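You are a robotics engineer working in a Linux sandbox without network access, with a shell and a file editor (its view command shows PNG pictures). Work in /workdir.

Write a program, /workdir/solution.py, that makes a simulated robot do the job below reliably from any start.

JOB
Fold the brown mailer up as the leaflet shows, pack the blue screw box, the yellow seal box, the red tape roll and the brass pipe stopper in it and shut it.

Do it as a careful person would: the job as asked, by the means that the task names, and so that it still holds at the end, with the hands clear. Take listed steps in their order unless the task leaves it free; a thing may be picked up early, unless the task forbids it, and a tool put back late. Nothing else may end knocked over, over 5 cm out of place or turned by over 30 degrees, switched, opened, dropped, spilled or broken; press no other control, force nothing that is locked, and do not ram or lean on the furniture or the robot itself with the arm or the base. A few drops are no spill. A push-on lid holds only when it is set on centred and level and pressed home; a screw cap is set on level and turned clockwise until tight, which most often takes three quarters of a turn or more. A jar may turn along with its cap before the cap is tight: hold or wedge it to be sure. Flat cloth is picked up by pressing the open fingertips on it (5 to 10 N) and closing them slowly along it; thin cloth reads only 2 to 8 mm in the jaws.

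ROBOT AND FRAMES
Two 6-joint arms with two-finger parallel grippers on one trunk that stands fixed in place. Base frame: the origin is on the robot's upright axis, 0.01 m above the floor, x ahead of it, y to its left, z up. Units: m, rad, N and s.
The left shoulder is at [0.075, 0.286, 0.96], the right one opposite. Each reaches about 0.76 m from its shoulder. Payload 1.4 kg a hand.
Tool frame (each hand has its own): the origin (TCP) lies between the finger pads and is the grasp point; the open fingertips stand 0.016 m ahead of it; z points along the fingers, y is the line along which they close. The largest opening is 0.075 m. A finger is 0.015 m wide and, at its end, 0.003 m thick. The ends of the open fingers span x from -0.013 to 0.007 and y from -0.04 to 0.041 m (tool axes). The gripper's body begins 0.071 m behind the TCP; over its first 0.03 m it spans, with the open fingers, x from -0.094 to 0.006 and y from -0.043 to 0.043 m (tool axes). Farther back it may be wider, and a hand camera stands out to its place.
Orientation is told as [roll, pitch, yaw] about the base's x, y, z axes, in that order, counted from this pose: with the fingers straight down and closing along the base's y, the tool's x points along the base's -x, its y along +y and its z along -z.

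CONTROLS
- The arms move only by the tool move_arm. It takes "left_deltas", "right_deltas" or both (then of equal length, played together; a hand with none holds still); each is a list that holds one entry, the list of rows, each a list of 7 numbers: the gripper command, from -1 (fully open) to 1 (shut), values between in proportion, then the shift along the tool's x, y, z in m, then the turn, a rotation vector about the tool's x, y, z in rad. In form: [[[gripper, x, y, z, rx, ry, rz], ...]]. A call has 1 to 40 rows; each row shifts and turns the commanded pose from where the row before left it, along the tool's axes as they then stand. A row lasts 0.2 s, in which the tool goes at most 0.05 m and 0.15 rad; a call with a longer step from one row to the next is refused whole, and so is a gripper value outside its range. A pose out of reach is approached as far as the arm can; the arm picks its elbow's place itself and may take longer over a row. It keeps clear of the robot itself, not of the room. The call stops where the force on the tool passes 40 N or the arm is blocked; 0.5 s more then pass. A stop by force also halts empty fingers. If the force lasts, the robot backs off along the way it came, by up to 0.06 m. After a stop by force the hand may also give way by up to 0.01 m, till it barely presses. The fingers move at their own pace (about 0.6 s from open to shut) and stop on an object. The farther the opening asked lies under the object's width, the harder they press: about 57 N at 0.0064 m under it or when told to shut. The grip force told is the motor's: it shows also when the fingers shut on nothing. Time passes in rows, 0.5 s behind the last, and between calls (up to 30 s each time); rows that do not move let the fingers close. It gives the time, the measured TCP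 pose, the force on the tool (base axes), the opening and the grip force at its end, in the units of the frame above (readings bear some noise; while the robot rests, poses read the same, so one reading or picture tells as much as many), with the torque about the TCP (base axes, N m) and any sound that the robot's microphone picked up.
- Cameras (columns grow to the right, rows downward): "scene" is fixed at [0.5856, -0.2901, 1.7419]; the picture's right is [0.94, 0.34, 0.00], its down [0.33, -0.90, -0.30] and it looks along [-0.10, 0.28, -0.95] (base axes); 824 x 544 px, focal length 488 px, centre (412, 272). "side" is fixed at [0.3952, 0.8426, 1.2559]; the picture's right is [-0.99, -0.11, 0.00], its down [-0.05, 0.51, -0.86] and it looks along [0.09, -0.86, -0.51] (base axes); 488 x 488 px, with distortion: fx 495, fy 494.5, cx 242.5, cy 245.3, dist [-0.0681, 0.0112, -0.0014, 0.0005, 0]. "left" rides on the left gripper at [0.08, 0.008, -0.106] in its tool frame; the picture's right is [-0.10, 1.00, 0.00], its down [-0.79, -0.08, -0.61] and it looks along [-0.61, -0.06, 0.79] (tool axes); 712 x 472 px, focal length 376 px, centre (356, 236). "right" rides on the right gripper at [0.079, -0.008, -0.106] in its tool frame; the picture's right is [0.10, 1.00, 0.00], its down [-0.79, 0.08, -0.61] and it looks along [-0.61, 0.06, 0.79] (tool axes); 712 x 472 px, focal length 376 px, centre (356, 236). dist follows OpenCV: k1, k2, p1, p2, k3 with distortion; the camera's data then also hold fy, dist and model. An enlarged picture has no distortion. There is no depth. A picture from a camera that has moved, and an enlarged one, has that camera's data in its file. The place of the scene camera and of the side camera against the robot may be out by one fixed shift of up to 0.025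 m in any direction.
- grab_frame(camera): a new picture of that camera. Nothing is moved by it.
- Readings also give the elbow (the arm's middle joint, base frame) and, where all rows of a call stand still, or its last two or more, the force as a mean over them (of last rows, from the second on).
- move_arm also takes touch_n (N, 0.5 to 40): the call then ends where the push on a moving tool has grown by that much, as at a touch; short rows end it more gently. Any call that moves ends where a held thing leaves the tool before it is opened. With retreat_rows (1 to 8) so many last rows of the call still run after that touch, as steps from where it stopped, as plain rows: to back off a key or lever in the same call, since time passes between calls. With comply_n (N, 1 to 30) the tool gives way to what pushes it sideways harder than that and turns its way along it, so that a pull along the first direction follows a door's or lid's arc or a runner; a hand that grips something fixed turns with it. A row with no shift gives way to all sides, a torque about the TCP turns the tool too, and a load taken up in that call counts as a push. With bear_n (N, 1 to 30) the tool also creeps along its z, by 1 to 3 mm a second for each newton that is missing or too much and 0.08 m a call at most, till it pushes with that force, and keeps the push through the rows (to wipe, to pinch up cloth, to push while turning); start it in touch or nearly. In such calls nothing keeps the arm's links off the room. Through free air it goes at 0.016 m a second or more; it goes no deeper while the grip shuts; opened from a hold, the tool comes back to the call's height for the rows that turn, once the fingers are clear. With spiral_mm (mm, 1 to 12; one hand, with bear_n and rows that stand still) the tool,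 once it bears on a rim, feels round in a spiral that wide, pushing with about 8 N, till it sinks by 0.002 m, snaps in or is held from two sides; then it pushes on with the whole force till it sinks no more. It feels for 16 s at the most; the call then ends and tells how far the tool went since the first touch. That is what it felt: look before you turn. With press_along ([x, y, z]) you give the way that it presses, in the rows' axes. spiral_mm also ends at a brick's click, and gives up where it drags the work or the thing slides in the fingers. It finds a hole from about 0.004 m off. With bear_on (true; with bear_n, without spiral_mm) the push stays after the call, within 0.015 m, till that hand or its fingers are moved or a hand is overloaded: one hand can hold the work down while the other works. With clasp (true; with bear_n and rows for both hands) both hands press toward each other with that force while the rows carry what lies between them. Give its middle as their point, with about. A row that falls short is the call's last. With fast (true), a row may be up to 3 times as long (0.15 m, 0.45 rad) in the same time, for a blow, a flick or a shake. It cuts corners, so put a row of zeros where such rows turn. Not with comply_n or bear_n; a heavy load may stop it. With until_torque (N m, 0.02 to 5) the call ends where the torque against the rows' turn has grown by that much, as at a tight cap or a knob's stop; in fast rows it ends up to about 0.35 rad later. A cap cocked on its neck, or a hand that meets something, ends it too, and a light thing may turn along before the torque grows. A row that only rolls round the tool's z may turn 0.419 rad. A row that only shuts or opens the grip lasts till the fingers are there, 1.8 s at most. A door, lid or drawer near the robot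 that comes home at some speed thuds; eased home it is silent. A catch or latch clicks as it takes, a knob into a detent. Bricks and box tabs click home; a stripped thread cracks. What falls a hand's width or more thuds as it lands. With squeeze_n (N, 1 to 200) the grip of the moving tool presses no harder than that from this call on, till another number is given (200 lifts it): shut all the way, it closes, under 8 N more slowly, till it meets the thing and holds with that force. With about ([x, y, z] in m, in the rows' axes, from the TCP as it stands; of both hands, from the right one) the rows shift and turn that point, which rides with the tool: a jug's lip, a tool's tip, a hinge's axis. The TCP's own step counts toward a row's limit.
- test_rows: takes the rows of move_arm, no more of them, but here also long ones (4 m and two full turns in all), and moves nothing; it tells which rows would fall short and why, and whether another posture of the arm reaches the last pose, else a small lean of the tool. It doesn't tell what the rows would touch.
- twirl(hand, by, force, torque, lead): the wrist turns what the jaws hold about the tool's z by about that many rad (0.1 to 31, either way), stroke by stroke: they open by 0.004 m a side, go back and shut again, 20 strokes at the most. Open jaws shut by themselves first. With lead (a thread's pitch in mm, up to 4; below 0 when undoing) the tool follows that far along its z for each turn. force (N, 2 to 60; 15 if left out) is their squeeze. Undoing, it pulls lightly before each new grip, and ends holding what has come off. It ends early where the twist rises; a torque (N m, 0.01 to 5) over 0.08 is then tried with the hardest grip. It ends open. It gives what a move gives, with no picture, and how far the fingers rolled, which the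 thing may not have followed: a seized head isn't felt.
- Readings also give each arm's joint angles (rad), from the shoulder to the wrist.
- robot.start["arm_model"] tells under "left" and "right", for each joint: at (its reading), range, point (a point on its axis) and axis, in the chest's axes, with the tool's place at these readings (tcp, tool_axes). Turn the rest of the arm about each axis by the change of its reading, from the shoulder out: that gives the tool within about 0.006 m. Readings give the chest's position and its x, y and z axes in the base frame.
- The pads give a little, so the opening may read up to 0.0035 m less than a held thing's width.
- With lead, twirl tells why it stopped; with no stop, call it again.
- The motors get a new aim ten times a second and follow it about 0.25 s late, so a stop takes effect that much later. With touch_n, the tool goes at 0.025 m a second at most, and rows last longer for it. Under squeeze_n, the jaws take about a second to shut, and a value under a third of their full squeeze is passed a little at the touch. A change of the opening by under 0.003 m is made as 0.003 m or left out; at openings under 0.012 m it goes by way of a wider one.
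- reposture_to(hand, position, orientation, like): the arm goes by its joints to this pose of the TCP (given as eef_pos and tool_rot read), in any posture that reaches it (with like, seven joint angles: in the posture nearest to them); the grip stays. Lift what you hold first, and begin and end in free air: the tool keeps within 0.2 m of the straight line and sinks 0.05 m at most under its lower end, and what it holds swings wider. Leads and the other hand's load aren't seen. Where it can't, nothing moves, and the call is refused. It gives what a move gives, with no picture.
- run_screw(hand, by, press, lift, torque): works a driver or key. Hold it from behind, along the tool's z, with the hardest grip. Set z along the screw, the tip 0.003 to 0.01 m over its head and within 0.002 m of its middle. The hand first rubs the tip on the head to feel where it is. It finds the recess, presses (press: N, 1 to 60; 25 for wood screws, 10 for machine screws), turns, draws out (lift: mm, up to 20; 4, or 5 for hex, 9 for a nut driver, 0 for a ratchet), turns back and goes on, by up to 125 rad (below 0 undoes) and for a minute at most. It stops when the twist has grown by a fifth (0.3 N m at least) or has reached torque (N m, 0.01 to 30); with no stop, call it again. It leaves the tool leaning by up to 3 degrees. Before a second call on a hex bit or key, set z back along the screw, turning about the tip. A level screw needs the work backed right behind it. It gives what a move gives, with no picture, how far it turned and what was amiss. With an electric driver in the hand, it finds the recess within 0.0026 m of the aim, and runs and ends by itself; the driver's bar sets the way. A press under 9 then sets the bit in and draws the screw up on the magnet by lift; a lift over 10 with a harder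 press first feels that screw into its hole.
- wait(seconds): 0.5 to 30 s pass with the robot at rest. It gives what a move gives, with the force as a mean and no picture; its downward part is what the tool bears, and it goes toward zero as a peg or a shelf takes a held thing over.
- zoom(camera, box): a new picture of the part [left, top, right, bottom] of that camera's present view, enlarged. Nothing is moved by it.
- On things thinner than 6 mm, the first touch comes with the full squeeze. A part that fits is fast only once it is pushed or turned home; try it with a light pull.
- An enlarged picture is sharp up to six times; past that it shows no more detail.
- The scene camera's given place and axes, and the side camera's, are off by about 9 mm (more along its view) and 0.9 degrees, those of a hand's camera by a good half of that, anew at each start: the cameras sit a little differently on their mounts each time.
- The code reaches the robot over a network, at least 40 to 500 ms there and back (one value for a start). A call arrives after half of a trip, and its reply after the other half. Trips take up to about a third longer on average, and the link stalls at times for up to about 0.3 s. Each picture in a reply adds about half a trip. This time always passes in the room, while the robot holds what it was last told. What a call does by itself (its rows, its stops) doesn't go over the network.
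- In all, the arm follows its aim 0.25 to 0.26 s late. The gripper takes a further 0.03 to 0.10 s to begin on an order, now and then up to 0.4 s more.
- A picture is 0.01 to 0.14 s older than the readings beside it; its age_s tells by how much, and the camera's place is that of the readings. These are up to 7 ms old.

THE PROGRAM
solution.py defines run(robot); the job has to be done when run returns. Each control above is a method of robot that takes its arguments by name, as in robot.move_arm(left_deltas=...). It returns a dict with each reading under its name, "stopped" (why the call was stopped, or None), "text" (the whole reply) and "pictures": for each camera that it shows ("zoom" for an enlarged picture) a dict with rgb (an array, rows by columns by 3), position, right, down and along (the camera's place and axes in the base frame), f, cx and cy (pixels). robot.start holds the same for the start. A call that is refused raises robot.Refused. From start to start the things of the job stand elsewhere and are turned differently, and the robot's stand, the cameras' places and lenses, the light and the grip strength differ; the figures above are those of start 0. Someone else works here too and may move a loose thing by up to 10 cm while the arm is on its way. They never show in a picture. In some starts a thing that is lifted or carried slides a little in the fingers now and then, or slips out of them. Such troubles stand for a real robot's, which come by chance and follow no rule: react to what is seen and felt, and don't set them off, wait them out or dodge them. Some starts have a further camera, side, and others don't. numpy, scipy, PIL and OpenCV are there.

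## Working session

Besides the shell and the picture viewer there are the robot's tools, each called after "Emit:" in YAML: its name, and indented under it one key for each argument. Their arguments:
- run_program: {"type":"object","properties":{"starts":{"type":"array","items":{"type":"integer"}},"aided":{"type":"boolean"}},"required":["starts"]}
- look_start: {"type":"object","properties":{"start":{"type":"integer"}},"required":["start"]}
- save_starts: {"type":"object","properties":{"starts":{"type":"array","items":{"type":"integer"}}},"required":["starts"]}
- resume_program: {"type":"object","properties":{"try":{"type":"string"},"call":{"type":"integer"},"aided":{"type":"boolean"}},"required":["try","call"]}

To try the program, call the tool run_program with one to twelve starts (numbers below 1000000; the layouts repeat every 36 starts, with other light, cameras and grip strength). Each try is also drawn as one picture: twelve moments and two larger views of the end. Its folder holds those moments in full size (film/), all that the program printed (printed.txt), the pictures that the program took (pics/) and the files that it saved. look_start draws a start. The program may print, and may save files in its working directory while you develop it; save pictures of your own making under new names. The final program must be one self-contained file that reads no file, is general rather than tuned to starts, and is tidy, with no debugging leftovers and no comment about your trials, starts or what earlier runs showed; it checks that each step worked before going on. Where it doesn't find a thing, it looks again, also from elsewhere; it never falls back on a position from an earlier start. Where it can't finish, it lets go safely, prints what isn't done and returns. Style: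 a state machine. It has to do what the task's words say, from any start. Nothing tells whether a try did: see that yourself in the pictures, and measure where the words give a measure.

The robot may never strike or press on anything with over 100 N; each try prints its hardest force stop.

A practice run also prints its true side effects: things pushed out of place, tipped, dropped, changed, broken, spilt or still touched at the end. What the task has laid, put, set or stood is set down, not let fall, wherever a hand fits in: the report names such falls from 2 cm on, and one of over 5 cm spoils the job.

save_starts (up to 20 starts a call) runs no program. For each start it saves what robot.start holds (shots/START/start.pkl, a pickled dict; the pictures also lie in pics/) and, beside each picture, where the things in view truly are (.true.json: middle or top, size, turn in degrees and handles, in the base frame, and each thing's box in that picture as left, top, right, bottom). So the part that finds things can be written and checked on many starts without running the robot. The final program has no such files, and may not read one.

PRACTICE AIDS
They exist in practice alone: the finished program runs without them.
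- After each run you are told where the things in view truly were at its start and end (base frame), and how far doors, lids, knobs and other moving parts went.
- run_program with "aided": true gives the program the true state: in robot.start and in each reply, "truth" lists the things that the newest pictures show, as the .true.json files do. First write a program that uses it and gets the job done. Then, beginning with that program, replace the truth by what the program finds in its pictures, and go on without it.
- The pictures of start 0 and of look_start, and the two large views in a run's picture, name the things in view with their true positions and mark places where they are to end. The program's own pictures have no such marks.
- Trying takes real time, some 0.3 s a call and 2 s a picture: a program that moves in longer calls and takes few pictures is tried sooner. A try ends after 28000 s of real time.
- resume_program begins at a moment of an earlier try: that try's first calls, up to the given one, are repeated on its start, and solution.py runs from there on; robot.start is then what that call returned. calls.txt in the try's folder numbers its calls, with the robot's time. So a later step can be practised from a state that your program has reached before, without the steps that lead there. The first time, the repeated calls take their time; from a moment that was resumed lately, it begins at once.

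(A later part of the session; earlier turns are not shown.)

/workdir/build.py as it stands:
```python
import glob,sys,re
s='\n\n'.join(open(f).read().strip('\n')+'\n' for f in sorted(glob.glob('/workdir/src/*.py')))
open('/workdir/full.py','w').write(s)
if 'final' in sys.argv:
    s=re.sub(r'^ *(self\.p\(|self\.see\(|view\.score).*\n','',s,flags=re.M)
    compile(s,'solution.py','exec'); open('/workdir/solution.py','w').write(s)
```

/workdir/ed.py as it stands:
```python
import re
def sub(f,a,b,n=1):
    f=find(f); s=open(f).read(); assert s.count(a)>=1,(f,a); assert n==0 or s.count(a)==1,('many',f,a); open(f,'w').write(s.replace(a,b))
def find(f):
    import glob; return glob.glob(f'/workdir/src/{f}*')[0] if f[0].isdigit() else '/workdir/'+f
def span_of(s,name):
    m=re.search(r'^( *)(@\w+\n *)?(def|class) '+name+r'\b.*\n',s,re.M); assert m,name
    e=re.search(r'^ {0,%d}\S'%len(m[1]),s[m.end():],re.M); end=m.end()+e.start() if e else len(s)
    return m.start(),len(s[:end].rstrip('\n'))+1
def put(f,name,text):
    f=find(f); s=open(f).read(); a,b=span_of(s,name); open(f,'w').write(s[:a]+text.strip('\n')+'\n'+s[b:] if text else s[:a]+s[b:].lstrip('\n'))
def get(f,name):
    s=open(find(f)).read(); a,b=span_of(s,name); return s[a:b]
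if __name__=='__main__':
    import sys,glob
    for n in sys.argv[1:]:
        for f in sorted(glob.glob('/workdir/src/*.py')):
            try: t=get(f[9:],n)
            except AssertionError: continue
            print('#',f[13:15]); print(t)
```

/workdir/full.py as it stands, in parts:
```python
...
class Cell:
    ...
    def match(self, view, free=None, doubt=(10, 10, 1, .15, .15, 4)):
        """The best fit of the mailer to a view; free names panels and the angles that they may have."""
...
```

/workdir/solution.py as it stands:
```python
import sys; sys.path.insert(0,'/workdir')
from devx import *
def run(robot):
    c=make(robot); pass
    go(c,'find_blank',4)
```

Emit:
run_program:
  starts: [112,230,217,258,206]
  aided: true

```text
start 112: the program crashed; ended at 163 s after 53 calls; force stops 0; side effects: none; picture: runs/123_start112/film.png
truly, at the start (base frame, m): brown mailer middle [0.328, 0.239, 0.749], turned -35.0 degrees; blue screw box middle [0.665, 0.049, 0.759], turned -95.0 degrees; brown mailer inside top [0.33, 0.242, 0.75], turned -35.0 degrees; yellow seal box middle [0.731, 0.101, 0.759], turned -95.0 degrees; red tape roll middle [0.611, 0.122, 0.759], turned -99.0 degrees; brass pipe stopper middle [0.592, 0.05, 0.761], turned -99.0 degrees; brown mailer back wall middle [0.38, 0.311, 0.749], turned to -0.0 degrees (shut 90.0, open 0.0); brown mailer lid middle [0.43, 0.383, 0.749], turned to -0.0 degrees (shut 90.0, open 0.0); brown mailer left back ear middle [0.285, 0.377, 0.749], turned to 0.0 degrees (shut 90.0, open 0.0); brown mailer right back ear middle [0.473, 0.244, 0.749], turned to 0.0 degrees (shut 90.0, open 0.0); brown mailer left lid wing middle [0.344, 0.444, 0.749], turned to 0.0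 degrees (shut 90.0, open 0.0); brown mailer left outer wall middle [0.225, 0.311, 0.749], turned to -0.0 degrees (shut 90.0, open 0.0); brown mailer right lid wing middle [0.517, 0.321, 0.749], turned to 0.0 degrees (shut 90.0, open 0.0); brown mailer right outer wall middle [0.431, 0.166, 0.749], turned to -0.0 degrees (shut 90.0, open 0.0); brown mailer front wall middle [0.277, 0.166, 0.749], turned to 0.0 degrees (shut 90.0, open 0.0); brown mailer left wall top middle [0.196, 0.332, 0.749], turned to 0.0 degrees (shut 90.0, open 0.0)
truly, at the end (base frame, m): brown mailer middle [0.328, 0.239, 0.749], turned -35.0 degrees; blue screw box middle [0.665, 0.049, 0.759], turned -95.0 degrees; brown mailer inside top [0.33, 0.242, 0.75], turned -35.0 degrees; yellow seal box middle [0.731, 0.101, 0.759], turned -95.0 degrees; red tape roll middle [0.611, 0.122, 0.759], turned -99.0 degrees; brass pipe stopper middle [0.592, 0.05, 0.761], turned -99.0 degrees; brown mailer left inner wall middle [0.167, 0.353, 0.749], turned to 0.0 degrees (shut 90.0, open 0.0); brown mailer left wall top middle [0.196, 0.332, 0.749], turned to 0.0 degrees (shut 90.0, open 0.0); brown mailer left outer wall middle [0.225, 0.311, 0.749], turned to -0.0 degrees (shut 90.0, open 0.0); brown mailer left back ear middle [0.285, 0.377, 0.749], turned to 0.0 degrees (shut 90.0, open 0.0); brown mailer left front ear middle [0.184, 0.234, 0.749], turned to -0.0 degrees (shut 90.0, open 0.0); brown mailer left lid wing middle [0.344, 0.444, 0.749], turned to 0.0 degrees (shut 90.0, open 0.0); brown mailer back wall middle [0.38, 0.311, 0.749], turned to -0.0 degrees (shut 90.0, open 0.0); brown mailer front wall middle [0.277, 0.166, 0.749], turned to 0.0 degrees (shut 90.0, open 0.0); brown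 mailer lid middle [0.43, 0.383, 0.749], turned to -0.0 degrees (shut 90.0, open 0.0); brown mailer tuck flap middle [0.479, 0.451, 0.749], turned to -0.0 degrees (shut 90.0, open 0.0)
truly, parts that move: brown mailer back wall turns from 90 (shut) to 0 (open) degrees: -0 at the start, -0 to -0 on the way, -0 at the end; brown mailer lid turns from 90 (shut) to 0 (open) degrees: -0 at the start, -0 to -0 on the way, -0 at the end; brown mailer left back ear turns from 90 (shut) to 0 (open) degrees: 0 at the start, 0 to 0 on the way, 0 at the end; brown mailer right back ear turns from 90 (shut) to 0 (open) degrees: 0 at the start, 0 to 0 on the way, 0 at the end; brown mailer left lid wing turns from 90 (shut) to 0 (open) degrees: 0 at the start, 0 to 0 on the way, 0 at the end; brown mailer left outer wall turns from 90 (shut) to 0 (open) degrees: -0 at the start, -0 to -0 on the way, -0 at the end; brown mailer right lid wing turns from 90 (shut) to 0 (open) degrees: 0 at the start, 0 to 0 on the way, 0 at the end; brown mailer right outer wall turns from 90 (shut) to 0 (open) degrees: -0 at the start, -0 to -0 on the way, -0 at the end
Traceback (most recent call last):
  File "solution.py", line 5, in run
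    go(c,'find_blank',4)
    ~~^^^^^^^^^^^^^^^^^^
  File "/workdir/devx.py", line 128, in go
    try: c.work(getattr(c,state))
         ~~~~~~^^^^^^^^^^^^^^^^^^
  File "/workdir/full.py", line 2332, in work
    state, self.tries = state(), 0
                        ~~~~~^^
  File "/workdir/full.py", line 2180, in centre_blank
    self.locate()
    ~~~~~~~~~~~^^
  File "/workdir/full.py", line 1080, in locate
    if not any(self.recognise(view, free) for view in self.views(apply(self.place, (0, 50, 30)), 260)):
           ~~~^^^^^^^^^^^^^^^^^^^^^^^^^^^^^^^^^^^^^^^^^^^^^^^^^^^^^^^^^^^^^^^^^^^^^^^^^^^^^^^^^^^^^^^^
  File "/workdir/full.py", line 1080, in <genexpr>
    if not any(self.recognise(view, free) for view in self.views(apply(self.place, (0, 50, 30)), 260)):
               ~~~~~~~~~~~~~~^^^^^^^^^^^^
  File "/workdir/full.py", line 1071, in recognise
    fit = self.match(view, free, (10, 10, doubt, .15 * doubt, .15 * doubt, 4))
TypeError: DevMixin.match() takes from 2 to 3 positional arguments but 4 were given

start 230: the program crashed; ended at 110 s after 33 calls; force stops 0; side effects: none; picture: runs/123_start230/film.png
truly, at the start (base frame, m): brown mailer middle [0.319, 0.146, 0.751], turned -68.0 degrees; blue screw box middle [0.603, -0.211, 0.762], turned -155.0 degrees; brown mailer inside top [0.322, 0.147, 0.753], turned -68.0 degrees; yellow seal box middle [0.682, -0.241, 0.762], turned -155.0 degrees; red tape roll middle [0.639, -0.127, 0.762], turned -159.0 degrees; brass pipe stopper middle [0.567, -0.146, 0.764], turned -159.0 degrees; brown mailer front wall middle [0.237, 0.112, 0.751], turned to 0.0 degrees (shut 90.0, open 0.0); brown mailer right front ear middle [0.282, 0.006, 0.751], turned to -0.0 degrees (shut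 90.0, open 0.0); brown mailer right inner wall middle [0.394, -0.036, 0.751], turned to 0.0 degrees (shut 90.0, open 0.0); brown mailer right outer wall middle [0.367, 0.029, 0.751], turned to -0.0 degrees (shut 90.0, open 0.0); brown mailer left front ear middle [0.194, 0.219, 0.751], turned to -0.0 degrees (shut 90.0, open 0.0); brown mailer right wall top middle [0.381, -0.004, 0.751], turned to 0.0 degrees (shut 90.0, open 0.0); brown mailer back wall middle [0.401, 0.18, 0.751], turned to -0.0 degrees (shut 90.0, open 0.0); brown mailer left outer wall middle [0.271, 0.262, 0.751], turned to -0.0 degrees (shut 90.0, open 0.0); brown mailer right back ear middle [0.444, 0.073, 0.751], turned to 0.0 degrees (shut 90.0, open 0.0); brown mailer left wall top middle [0.257, 0.295, 0.751], turned to 0.0 degrees (shut 90.0, open 0.0)
truly, at the end (base frame, m): brown mailer middle [0.319, 0.146, 0.751], turned -68.0 degrees; blue screw box middle [0.603, -0.211, 0.762], turned -155.0 degrees; brown mailer inside top [0.322, 0.147, 0.753], turned -68.0 degrees; yellow seal box middle [0.682, -0.241, 0.762], turned -155.0 degrees; red tape roll middle [0.639, -0.127, 0.762], turned -159.0 degrees; brass pipe stopper middle [0.567, -0.146, 0.764], turned -159.0 degrees; brown mailer left inner wall middle [0.244, 0.328, 0.751], turned to 0.0 degrees (shut 90.0, open 0.0); brown mailer left wall top middle [0.257, 0.295, 0.751], turned to 0.0 degrees (shut 90.0, open 0.0); brown mailer left outer wall middle [0.271, 0.262, 0.751], turned to -0.0 degrees (shut 90.0, open 0.0); brown mailer left front ear middle [0.194, 0.219, 0.751], turned to -0.0 degrees (shut 90.0, open 0.0); brown mailer left back ear middle [0.356, 0.286, 0.751], turned to 0.0 degrees (shut 90.0, open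 0.0); brown mailer left lid wing middle [0.442, 0.311, 0.751], turned to 0.0 degrees (shut 90.0, open 0.0); brown mailer front wall middle [0.237, 0.112, 0.751], turned to 0.0 degrees (shut 90.0, open 0.0); brown mailer back wall middle [0.401, 0.18, 0.751], turned to -0.0 degrees (shut 90.0, open 0.0); brown mailer lid middle [0.482, 0.213, 0.751], turned to -0.0 degrees (shut 90.0, open 0.0)
truly, parts that move: brown mailer front wall turns from 90 (shut) to 0 (open) degrees: 0 at the start, 0 to 0 on the way, 0 at the end; brown mailer right front ear turns from 90 (shut) to 0 (open) degrees: -0 at the start, -0 to -0 on the way, -0 at the end; brown mailer right inner wall turns from 90 (shut) to 0 (open) degrees: 0 at the start, 0 to 0 on the way, 0 at the end; brown mailer right outer wall turns from 90 (shut) to 0 (open) degrees: -0 at the start, -0 to -0 on the way, -0 at the end; brown mailer left front ear turns from 90 (shut) to 0 (open) degrees: -0 at the start, -0 to -0 on the way, -0 at the end; brown mailer right wall top turns from 90 (shut) to 0 (open) degrees: 0 at the start, 0 to 0 on the way, 0 at the end; brown mailer back wall turns from 90 (shut) to 0 (open) degrees: -0 at the start, -0 to -0 on the way, -0 at the end; brown mailer left outer wall turns from 90 (shut) to 0 (open) degrees: -0 at the start, -0 to -0 on the way, -0 at the end
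Traceback (most recent call last):
  File "solution.py", line 5, in run
    go(c,'find_blank',4)
    ~~^^^^^^^^^^^^^^^^^^
  File "/workdir/devx.py", line 128, in go
    try: c.work(getattr(c,state))
         ~~~~~~^^^^^^^^^^^^^^^^^^
  File "/workdir/full.py", line 2332, in work
    state, self.tries = state(), 0
                        ~~~~~^^
  File "/workdir/full.py", line 2180, in centre_blank
    self.locate()
    ~~~~~~~~~~~^^
  File "/workdir/full.py", line 1080, in locate
    if not any(self.recognise(view, free) for view in self.views(apply(self.place, (0, 50, 30)), 260)):
           ~~~^^^^^^^^^^^^^^^^^^^^^^^^^^^^^^^^^^^^^^^^^^^^^^^^^^^^^^^^^^^^^^^^^^^^^^^^^^^^^^^^^^^^^^^^
  File "/workdir/full.py", line 1080, in <genexpr>
    if not any(self.recognise(view, free) for view in self.views(apply(self.place, (0, 50, 30)), 260)):
               ~~~~~~~~~~~~~~^^^^^^^^^^^^
  File "/workdir/full.py", line 1071, in recognise
    fit = self.match(view, free, (10, 10, doubt, .15 * doubt, .15 * doubt, 4))
TypeError: DevMixin.match() takes from 2 to 3 positional arguments but 4 were given

start 217: the program crashed; ended at 77 s after 24 calls; force stops 0; side effects: none; picture: runs/123_start217/film.png
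truly, at the start (base frame, m): brown mailer middle [0.246, 0.128, 0.749], turned -75.0 degrees; blue screw box middle [0.552, -0.145, 0.76], turned 165.0 degrees; brown mailer inside top [0.249, 0.129, 0.751], turned -75.0 degrees; yellow seal box middle [0.592, -0.22, 0.76], turned 165.0 degrees; red tape roll middle [0.634, -0.105, 0.76], turned 161.0 degrees; brass pipe stopper middle [0.567, -0.073, 0.762], turned 161.0 degrees; brown mailer back wall middle [0.332, 0.152, 0.749], turned to -0.0 degrees (shut 90.0, open 0.0); brown mailer right back ear middle [0.361, 0.041, 0.749], turned to 0.0 degrees (shut 90.0, open 0.0); brown mailer lid middle [0.416, 0.175, 0.749], turned to -0.0 degrees (shut 90.0, open 0.0); brown mailer right outer wall middle [0.279, 0.007, 0.749], turned to -0.0 degrees (shut 90.0, open 0.0); brown mailer right lid wing middle [0.444, 0.073, 0.749], turned to 0.0 degrees (shut 90.0, open 0.0); brown mailer right wall top middle [0.289, -0.028, 0.749], turned to 0.0 degrees (shut 90.0, open 0.0); brown mailer left back ear middle [0.299, 0.262, 0.749], turned to 0.0 degrees (shut 90.0, open 0.0); brown mailer front wall middle [0.16, 0.104, 0.749], turned to 0.0 degrees (shut 90.0, open 0.0); brown mailer left outer wall middle [0.212, 0.25, 0.749], turned to -0.0 degrees (shut 90.0, open 0.0); brown mailer right front ear middle [0.192, -0.006, 0.749], turned to -0.0 degrees (shut 90.0, open 0.0)
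truly, at the end (base frame, m): brown mailer middle [0.246, 0.128, 0.749], turned -75.0 degrees; blue screw box middle [0.552, -0.145, 0.76], turned 165.0 degrees; brown mailer inside top [0.249, 0.129, 0.751], turned -75.0 degrees; yellow seal box middle [0.592, -0.22, 0.76], turned 165.0 degrees; red tape roll middle [0.634, -0.105, 0.76], turned 161.0 degrees; brass pipe stopper middle [0.567, -0.073, 0.762], turned 161.0 degrees; brown mailer left inner wall middle [0.193, 0.318, 0.749], turned to 0.0 degrees (shut 90.0, open 0.0); brown mailer left wall top middle [0.202, 0.284, 0.749], turned to 0.0 degrees (shut 90.0, open 0.0); brown mailer left outer wall middle [0.212, 0.25, 0.749], turned to -0.0 degrees (shut 90.0, open 0.0); brown mailer left back ear middle [0.299, 0.262, 0.749], turned to 0.0 degrees (shut 90.0, open 0.0); brown mailer left lid wing middle [0.387, 0.277, 0.749], turned to 0.0 degrees (shut 90.0, open 0.0); brown mailer front wall middle [0.16, 0.104, 0.749], turned to 0.0 degrees (shut 90.0, open 0.0); brown mailer back wall middle [0.332, 0.152, 0.749], turned to -0.0 degrees (shut 90.0, open 0.0); brown mailer lid middle [0.416, 0.175, 0.749], turned to -0.0 degrees (shut 90.0, open 0.0); brown mailer right inner wall middle [0.298, -0.062, 0.749], turned to 0.0 degrees (shut 90.0, open 0.0)
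truly, parts that move: brown mailer back wall turns from 90 (shut) to 0 (open) degrees: -0 at the start, -0 to -0 on the way, -0 at the end; brown mailer right back ear turns from 90 (shut) to 0 (open) degrees: 0 at the start, 0 to 0 on the way, 0 at the end; brown mailer lid turns from 90 (shut) to 0 (open) degrees: -0 at the start, -0 to -0 on the way, -0 at the end; brown mailer right outer wall turns from 90 (shut) to 0 (open) degrees: -0 at the start, -0 to -0 on the way, -0 at the end; brown mailer right lid wing turns from 90 (shut) to 0 (open) degrees: 0 at the start, 0 to 0 on the way, 0 at the end; brown mailer right wall top turns from 90 (shut) to 0 (open) degrees: 0 at the start, 0 to 0 on the way, 0 at the end; brown mailer left back ear turns from 90 (shut) to 0 (open) degrees: 0 at the start, 0 to 0 on the way, 0 at the end; brown mailer front wall turns from 90 (shut) to 0 (open) degrees: 0 at the start, 0 to 0 on the way, 0 at the end
Traceback (most recent call last):
  File "solution.py", line 5, in run
    go(c,'find_blank',4)
    ~~^^^^^^^^^^^^^^^^^^
  File "/workdir/devx.py", line 128, in go
    try: c.work(getattr(c,state))
         ~~~~~~^^^^^^^^^^^^^^^^^^
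  File "/workdir/full.py", line 2332, in work
    state, self.tries = state(), 0
                        ~~~~~^^
  File "/workdir/full.py", line 2180, in centre_blank
    self.locate()
    ~~~~~~~~~~~^^
  File "/workdir/full.py", line 1080, in locate
    if not any(self.recognise(view, free) for view in self.views(apply(self.place, (0, 50, 30)), 260)):
           ~~~^^^^^^^^^^^^^^^^^^^^^^^^^^^^^^^^^^^^^^^^^^^^^^^^^^^^^^^^^^^^^^^^^^^^^^^^^^^^^^^^^^^^^^^^
  File "/workdir/full.py", line 1080, in <genexpr>
    if not any(self.recognise(view, free) for view in self.views(apply(self.place, (0, 50, 30)), 260)):
               ~~~~~~~~~~~~~~^^^^^^^^^^^^
  File "/workdir/full.py", line 1071, in recognise
    fit = self.match(view, free, (10, 10, doubt, .15 * doubt, .15 * doubt, 4))
TypeError: DevMixin.match() takes from 2 to 3 positional arguments but 4 were given

start 258: the program crashed; ended at 74 s after 24 calls; force stops 0; side effects: none; picture: runs/123_start258/film.png
truly, at the start (base frame, m): brown mailer middle [0.324, 0.151, 0.749], turned -45.0 degrees; blue screw box middle [0.62, -0.127, 0.76], turned 10.0 degrees; brown mailer inside top [0.327, 0.153, 0.751], turned -45.0 degrees; yellow seal box middle [0.553, -0.076, 0.76], turned 10.0 degrees; red tape roll middle [0.563, -0.198, 0.76], turned 6.0 degrees; brass pipe stopper middle [0.637, -0.199, 0.762], turned 6.0 degrees; brown mailer front wall middle [0.261, 0.088, 0.749], turned to 0.0 degrees (shut 90.0, open 0.0); brown mailer back wall middle [0.388, 0.213, 0.749], turned to -0.0 degrees (shut 90.0, open 0.0); brown mailer left front ear middle [0.181, 0.171, 0.749], turned to -0.0 degrees (shut 90.0, open 0.0); brown mailer left outer wall middle [0.236, 0.24, 0.749], turned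 to -0.0 degrees (shut 90.0, open 0.0); brown mailer right front ear middle [0.342, 0.007, 0.749], turned to -0.0 degrees (shut 90.0, open 0.0); brown mailer right outer wall middle [0.413, 0.061, 0.749], turned to -0.0 degrees (shut 90.0, open 0.0); brown mailer left wall top middle [0.211, 0.266, 0.749], turned to 0.0 degrees (shut 90.0, open 0.0); brown mailer left back ear middle [0.306, 0.294, 0.749], turned to 0.0 degrees (shut 90.0, open 0.0); brown mailer right back ear middle [0.467, 0.13, 0.749], turned to 0.0 degrees (shut 90.0, open 0.0); brown mailer right wall top middle [0.438, 0.035, 0.749], turned to 0.0 degrees (shut 90.0, open 0.0)
truly, at the end (base frame, m): brown mailer middle [0.324, 0.151, 0.749], turned -45.0 degrees; blue screw box middle [0.62, -0.127, 0.76], turned 10.0 degrees; brown mailer inside top [0.327, 0.153, 0.751], turned -45.0 degrees; yellow seal box middle [0.553, -0.076, 0.76], turned 10.0 degrees; red tape roll middle [0.563, -0.198, 0.76], turned 6.0 degrees; brass pipe stopper middle [0.637, -0.199, 0.762], turned 6.0 degrees; brown mailer left inner wall middle [0.186, 0.291, 0.749], turned to 0.0 degrees (shut 90.0, open 0.0); brown mailer left wall top middle [0.211, 0.266, 0.749], turned to 0.0 degrees (shut 90.0, open 0.0); brown mailer left back ear middle [0.306, 0.294, 0.749], turned to 0.0 degrees (shut 90.0, open 0.0); brown mailer left outer wall middle [0.236, 0.24, 0.749], turned to -0.0 degrees (shut 90.0, open 0.0); brown mailer left lid wing middle [0.376, 0.35, 0.749], turned to 0.0 degrees (shut 90.0, open 0.0); brown mailer left front ear middle [0.181, 0.171, 0.749], turned to -0.0 degrees (shut 90.0, open 0.0); brown mailer back wall middle [0.388, 0.213, 0.749], turned to -0.0 degrees (shut 90.0, open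 0.0); brown mailer lid middle [0.45, 0.275, 0.749], turned to -0.0 degrees (shut 90.0, open 0.0); brown mailer front wall middle [0.261, 0.088, 0.749], turned to 0.0 degrees (shut 90.0, open 0.0); brown mailer tuck flap middle [0.509, 0.333, 0.749], turned to -0.0 degrees (shut 90.0, open 0.0)
truly, parts that move: brown mailer front wall turns from 90 (shut) to 0 (open) degrees: 0 at the start, 0 to 0 on the way, 0 at the end; brown mailer back wall turns from 90 (shut) to 0 (open) degrees: -0 at the start, -0 to -0 on the way, -0 at the end; brown mailer left front ear turns from 90 (shut) to 0 (open) degrees: -0 at the start, -0 to -0 on the way, -0 at the end; brown mailer left outer wall turns from 90 (shut) to 0 (open) degrees: -0 at the start, -0 to -0 on the way, -0 at the end; brown mailer right front ear turns from 90 (shut) to 0 (open) degrees: -0 at the start, -0 to -0 on the way, -0 at the end; brown mailer right outer wall turns from 90 (shut) to 0 (open) degrees: -0 at the start, -0 to -0 on the way, -0 at the end; brown mailer left wall top turns from 90 (shut) to 0 (open) degrees: 0 at the start, 0 to 0 on the way, 0 at the end; brown mailer left back ear turns from 90 (shut) to 0 (open) degrees: 0 at the start, 0 to 0 on the way, 0 at the end
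Traceback (most recent call last):
  File "solution.py", line 5, in run
    go(c,'find_blank',4)
    ~~^^^^^^^^^^^^^^^^^^
  File "/workdir/devx.py", line 128, in go
    try: c.work(getattr(c,state))
         ~~~~~~^^^^^^^^^^^^^^^^^^
  File "/workdir/full.py", line 2332, in work
    state, self.tries = state(), 0
                        ~~~~~^^
  File "/workdir/full.py", line 2180, in centre_blank
    self.locate()
    ~~~~~~~~~~~^^
  File "/workdir/full.py", line 1080, in locate
    if not any(self.recognise(view, free) for view in self.views(apply(self.place, (0, 50, 30)), 260)):
           ~~~^^^^^^^^^^^^^^^^^^^^^^^^^^^^^^^^^^^^^^^^^^^^^^^^^^^^^^^^^^^^^^^^^^^^^^^^^^^^^^^^^^^^^^^^
  File "/workdir/full.py", line 1080, in <genexpr>
    if not any(self.recognise(view, free) for view in self.views(apply(self.place, (0, 50, 30)), 260)):
               ~~~~~~~~~~~~~~^^^^^^^^^^^^
  File "/workdir/full.py", line 1071, in recognise
    fit = self.match(view, free, (10, 10, doubt, .15 * doubt, .15 * doubt, 4))
TypeError: DevMixin.match() takes from 2 to 3 positional arguments but 4 were given

start 206: the program crashed; ended at 78 s after 24 calls; force stops 0; side effects: none; picture: runs/123_start206/film.png
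truly, at the start (base frame, m): brown mailer middle [0.312, 0.154, 0.754], turned -12.0 degrees; blue screw box middle [0.633, -0.058, 0.765], turned 122.0 degrees; brown mailer inside top [0.313, 0.158, 0.756], turned -12.0 degrees; yellow seal box middle [0.611, -0.139, 0.765], turned 122.0 degrees; red tape roll middle [0.72, -0.084, 0.765], turned 118.0 degrees; brass pipe stopper middle [0.693, -0.015, 0.767], turned 118.0 degrees; brown mailer front wall middle [0.294, 0.068, 0.754], turned to 0.0 degrees (shut 90.0, open 0.0); brown mailer back wall middle [0.331, 0.242, 0.754], turned to -0.0 degrees (shut 90.0, open 0.0); brown mailer left outer wall middle [0.189, 0.18, 0.754], turned to -0.0 degrees (shut 90.0, open 0.0); brown mailer left front ear middle [0.182, 0.092, 0.754], turned to -0.0 degrees (shut 90.0, open 0.0); brown mailer right outer wall middle [0.436, 0.128, 0.754], turned to -0.0 degrees (shut 90.0, open 0.0); brown mailer right front ear middle [0.407, 0.045, 0.754], turned to -0.0 degrees (shut 90.0, open 0.0); brown mailer left back ear middle [0.218, 0.264, 0.754], turned to 0.0 degrees (shut 90.0, open 0.0); brown mailer right back ear middle [0.443, 0.217, 0.754], turned to 0.0 degrees (shut 90.0, open 0.0); brown mailer left wall top middle [0.154, 0.188, 0.754], turned to 0.0 degrees (shut 90.0, open 0.0); brown mailer right wall top middle [0.471, 0.121, 0.754], turned to 0.0 degrees (shut 90.0, open 0.0)
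truly, at the end (base frame, m): brown mailer middle [0.312, 0.154, 0.754], turned -12.0 degrees; blue screw box middle [0.633, -0.058, 0.765], turned 122.0 degrees; brown mailer inside top [0.313, 0.158, 0.756], turned -12.0 degrees; yellow seal box middle [0.611, -0.139, 0.765], turned 122.0 degrees; red tape roll middle [0.72, -0.084, 0.765], turned 118.0 degrees; brass pipe stopper middle [0.693, -0.015, 0.767], turned 118.0 degrees; brown mailer left lid wing middle [0.245, 0.349, 0.754], turned to 0.0 degrees (shut 90.0, open 0.0); brown mailer left back ear middle [0.218, 0.264, 0.754], turned to 0.0 degrees (shut 90.0, open 0.0); brown mailer lid middle [0.349, 0.327, 0.754], turned to -0.0 degrees (shut 90.0, open 0.0); brown mailer tuck flap middle [0.366, 0.409, 0.754], turned to -0.0 degrees (shut 90.0, open 0.0); brown mailer left wall top middle [0.154, 0.188, 0.754], turned to 0.0 degrees (shut 90.0, open 0.0); brown mailer left outer wall middle [0.189, 0.18, 0.754], turned to -0.0 degrees (shut 90.0, open 0.0); brown mailer back wall middle [0.331, 0.242, 0.754], turned to -0.0 degrees (shut 90.0, open 0.0); brown mailer right lid wing middle [0.452, 0.305, 0.754], turned to 0.0 degrees (shut 90.0, open 0.0); brown mailer left front ear middle [0.182, 0.092, 0.754], turned to -0.0 degrees (shut 90.0, open 0.0); brown mailer right back ear middle [0.443, 0.217, 0.754], turned to 0.0 degrees (shut 90.0, open 0.0)
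truly, parts that move: brown mailer front wall turns from 90 (shut) to 0 (open) degrees: 0 at the start, 0 to 0 on the way, 0 at the end; brown mailer back wall turns from 90 (shut) to 0 (open) degrees: -0 at the start, -0 to -0 on the way, -0 at the end; brown mailer left outer wall turns from 90 (shut) to 0 (open) degrees: -0 at the start, -0 to -0 on the way, -0 at the end; brown mailer left front ear turns from 90 (shut) to 0 (open) degrees: -0 at the start, -0 to -0 on the way, -0 at the end; brown mailer right outer wall turns from 90 (shut) to 0 (open) degrees: -0 at the start, -0 to -0 on the way, -0 at the end; brown mailer right front ear turns from 90 (shut) to 0 (open) degrees: -0 at the start, -0 to -0 on the way, -0 at the end; brown mailer left back ear turns from 90 (shut) to 0 (open) degrees: 0 at the start, 0 to 0 on the way, 0 at the end; brown mailer right back ear turns from 90 (shut) to 0 (open) degrees: 0 at the start, 0 to 0 on the way, 0 at the end
Traceback (most recent call last):
  File "solution.py", line 5, in run
    go(c,'find_blank',4)
    ~~^^^^^^^^^^^^^^^^^^
  File "/workdir/devx.py", line 128, in go
    try: c.work(getattr(c,state))
         ~~~~~~^^^^^^^^^^^^^^^^^^
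  File "/workdir/full.py", line 2332, in work
    state, self.tries = state(), 0
                        ~~~~~^^
  File "/workdir/full.py", line 2180, in centre_blank
    self.locate()
    ~~~~~~~~~~~^^
  File "/workdir/full.py", line 1080, in locate
    if not any(self.recognise(view, free) for view in self.views(apply(self.place, (0, 50, 30)), 260)):
           ~~~^^^^^^^^^^^^^^^^^^^^^^^^^^^^^^^^^^^^^^^^^^^^^^^^^^^^^^^^^^^^^^^^^^^^^^^^^^^^^^^^^^^^^^^^
  File "/workdir/full.py", line 1080, in <genexpr>
    if not any(self.recognise(view, free) for view in self.views(apply(self.place, (0, 50, 30)), 260)):
               ~~~~~~~~~~~~~~^^^^^^^^^^^^
  File "/workdir/full.py", line 1071, in recognise
    fit = self.match(view, free, (10, 10, doubt, .15 * doubt, .15 * doubt, 4))
TypeError: DevMixin.match() takes from 2 to 3 positional arguments but 4 were given
```

```bash
cd /workdir && pkill -f plan36; python3 - <<'E'
from ed import *
sub('50',"self.match(view, free, (10, 10, doubt, .15 * doubt, .15 * doubt, 4))","self.match(view, free, doubt=(10, 10, doubt, .15 * doubt, .15 * doubt, 4))")
E
python3 build.py; for s in 112 230 217 258 206; do grep -h "survey\|!!" runs/123_start$s/log.txt | cut -c1-150; done; cat dry.py | head -60; (SEED=7 OMP_NUM_THREADS=1 nice python3 plan36.py "range(36)" > /tmp/p36.txt 2>&1 &) ; sleep 100; cat /tmp/p36.txt
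```

```text
survey [3, 3] 329 240 748 -35 0.3 0.5 0.1 | 0.2 0.3 0.3 |
survey [3, 3] 317 145 753 -68 0.5 0.7 0.4 | 0.5 0.9 0.6 |
survey [3, 3] 245 127 751 -74 0.4 0.5 0.3 | 0.3 0.3 0.1 |
survey [3, 3] 321 152 751 -46 0.5 0.4 0.3 | 0.4 0.4 0.4 |
survey [3, 3] 313 154 756 -12 0.6 0.6 0.7 | 0.5 0.7 0.5 |
"""offline run of solution.py with a perfect arm and no vision"""
import sys,os; sys.path.insert(0,'/workdir'); os.makedirs('/tmp/dry',exist_ok=True); os.chdir('/tmp/dry')
from devx import *
def rec(c,v,free=None):
    for n in free or (): c.angles.setdefault(n,28)
    return True
class Fake:
    dry=True
    class Refused(Exception): pass
    def attach(s,c):
        s.c=c; s.T={h:a.order.copy() for h,a in c.arms.items()}; s.w={h:a.width for h,a in c.arms.items()}; s.t=0
        c.log=sys.stdout; c.verbose='v' in sys.argv
        Jaws.land=lambda j,t,w,f,x,z=FACE,y=0:j.move([j(t,w,f,x,z,y=y)]); Jaws.expect=lambda *a,**k:None; DevCell.save=lambda s:None; DevCell.see=lambda *a,**k:None
        DevCell.recognise=rec; DevCell.view=lambda *a:None; DevCell.search=lambda c,n:c.park(*SIDES) or True; full.find_thing=lambda v,k,f:next(t for n,t in c.things.items() if KINDS[n] is k); DevCell.seat_lid=lambda c:c.press_lid() and None; DevCell.seat_lid.__name__='seat_lid'
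        def mv(c,paths,**k):
            DevMixin.move(c,paths,**k)
            for h,p in paths.items(): c.arms[h].read=c.arms[h].tool(c.arms[h].aim([replace(p[-1],force=np.zeros(3))])[1][0])
        DevCell.move=mv
    def wait(s,**k): return s.move_arm()
    def move_arm(s,**k):
        r=dict(text='',stopped=None); s.c.heard+='click click'
        for h in SIDES:
            for row in k.get(h+'_deltas',[[]])[0]:
                assert norm(np.array(row[1:4]))<=.05 and norm(np.array(row[4:]))<=.15,row
                s.T[h]=s.T[h]@from_vector(np.array(row[1:])/np.repeat([.001,DEG],3)); s.w[h]=max(2.3,(1-row[0])*37.5)
            r.update({h+'_eef_pos':s.T[h][:3,3]/1000,h+'_tool_rot':Rotation.from_matrix(s.T[h][:3,:3]*[-1,1,-1]).as_euler('xyz'),h+'_ft_force':[0,0,6.],h+'_wrist_torque':[0,0,0.],h+'_width':s.w[h]/1000,h+'_grasp_force':0})
        return r
import time
if __name__=='__main__': import solution; t=time.time(); f=Fake(); solution.run(f); print('dry ok',f.c.n,round(time.time()-t))
0: ok 92s cb:375,94,-50 tfe:425,100,-84 bt:375,90,-96 T537,-149,ri T637,-181,ri frw:370,50,-80 sb:360,50,-98
```

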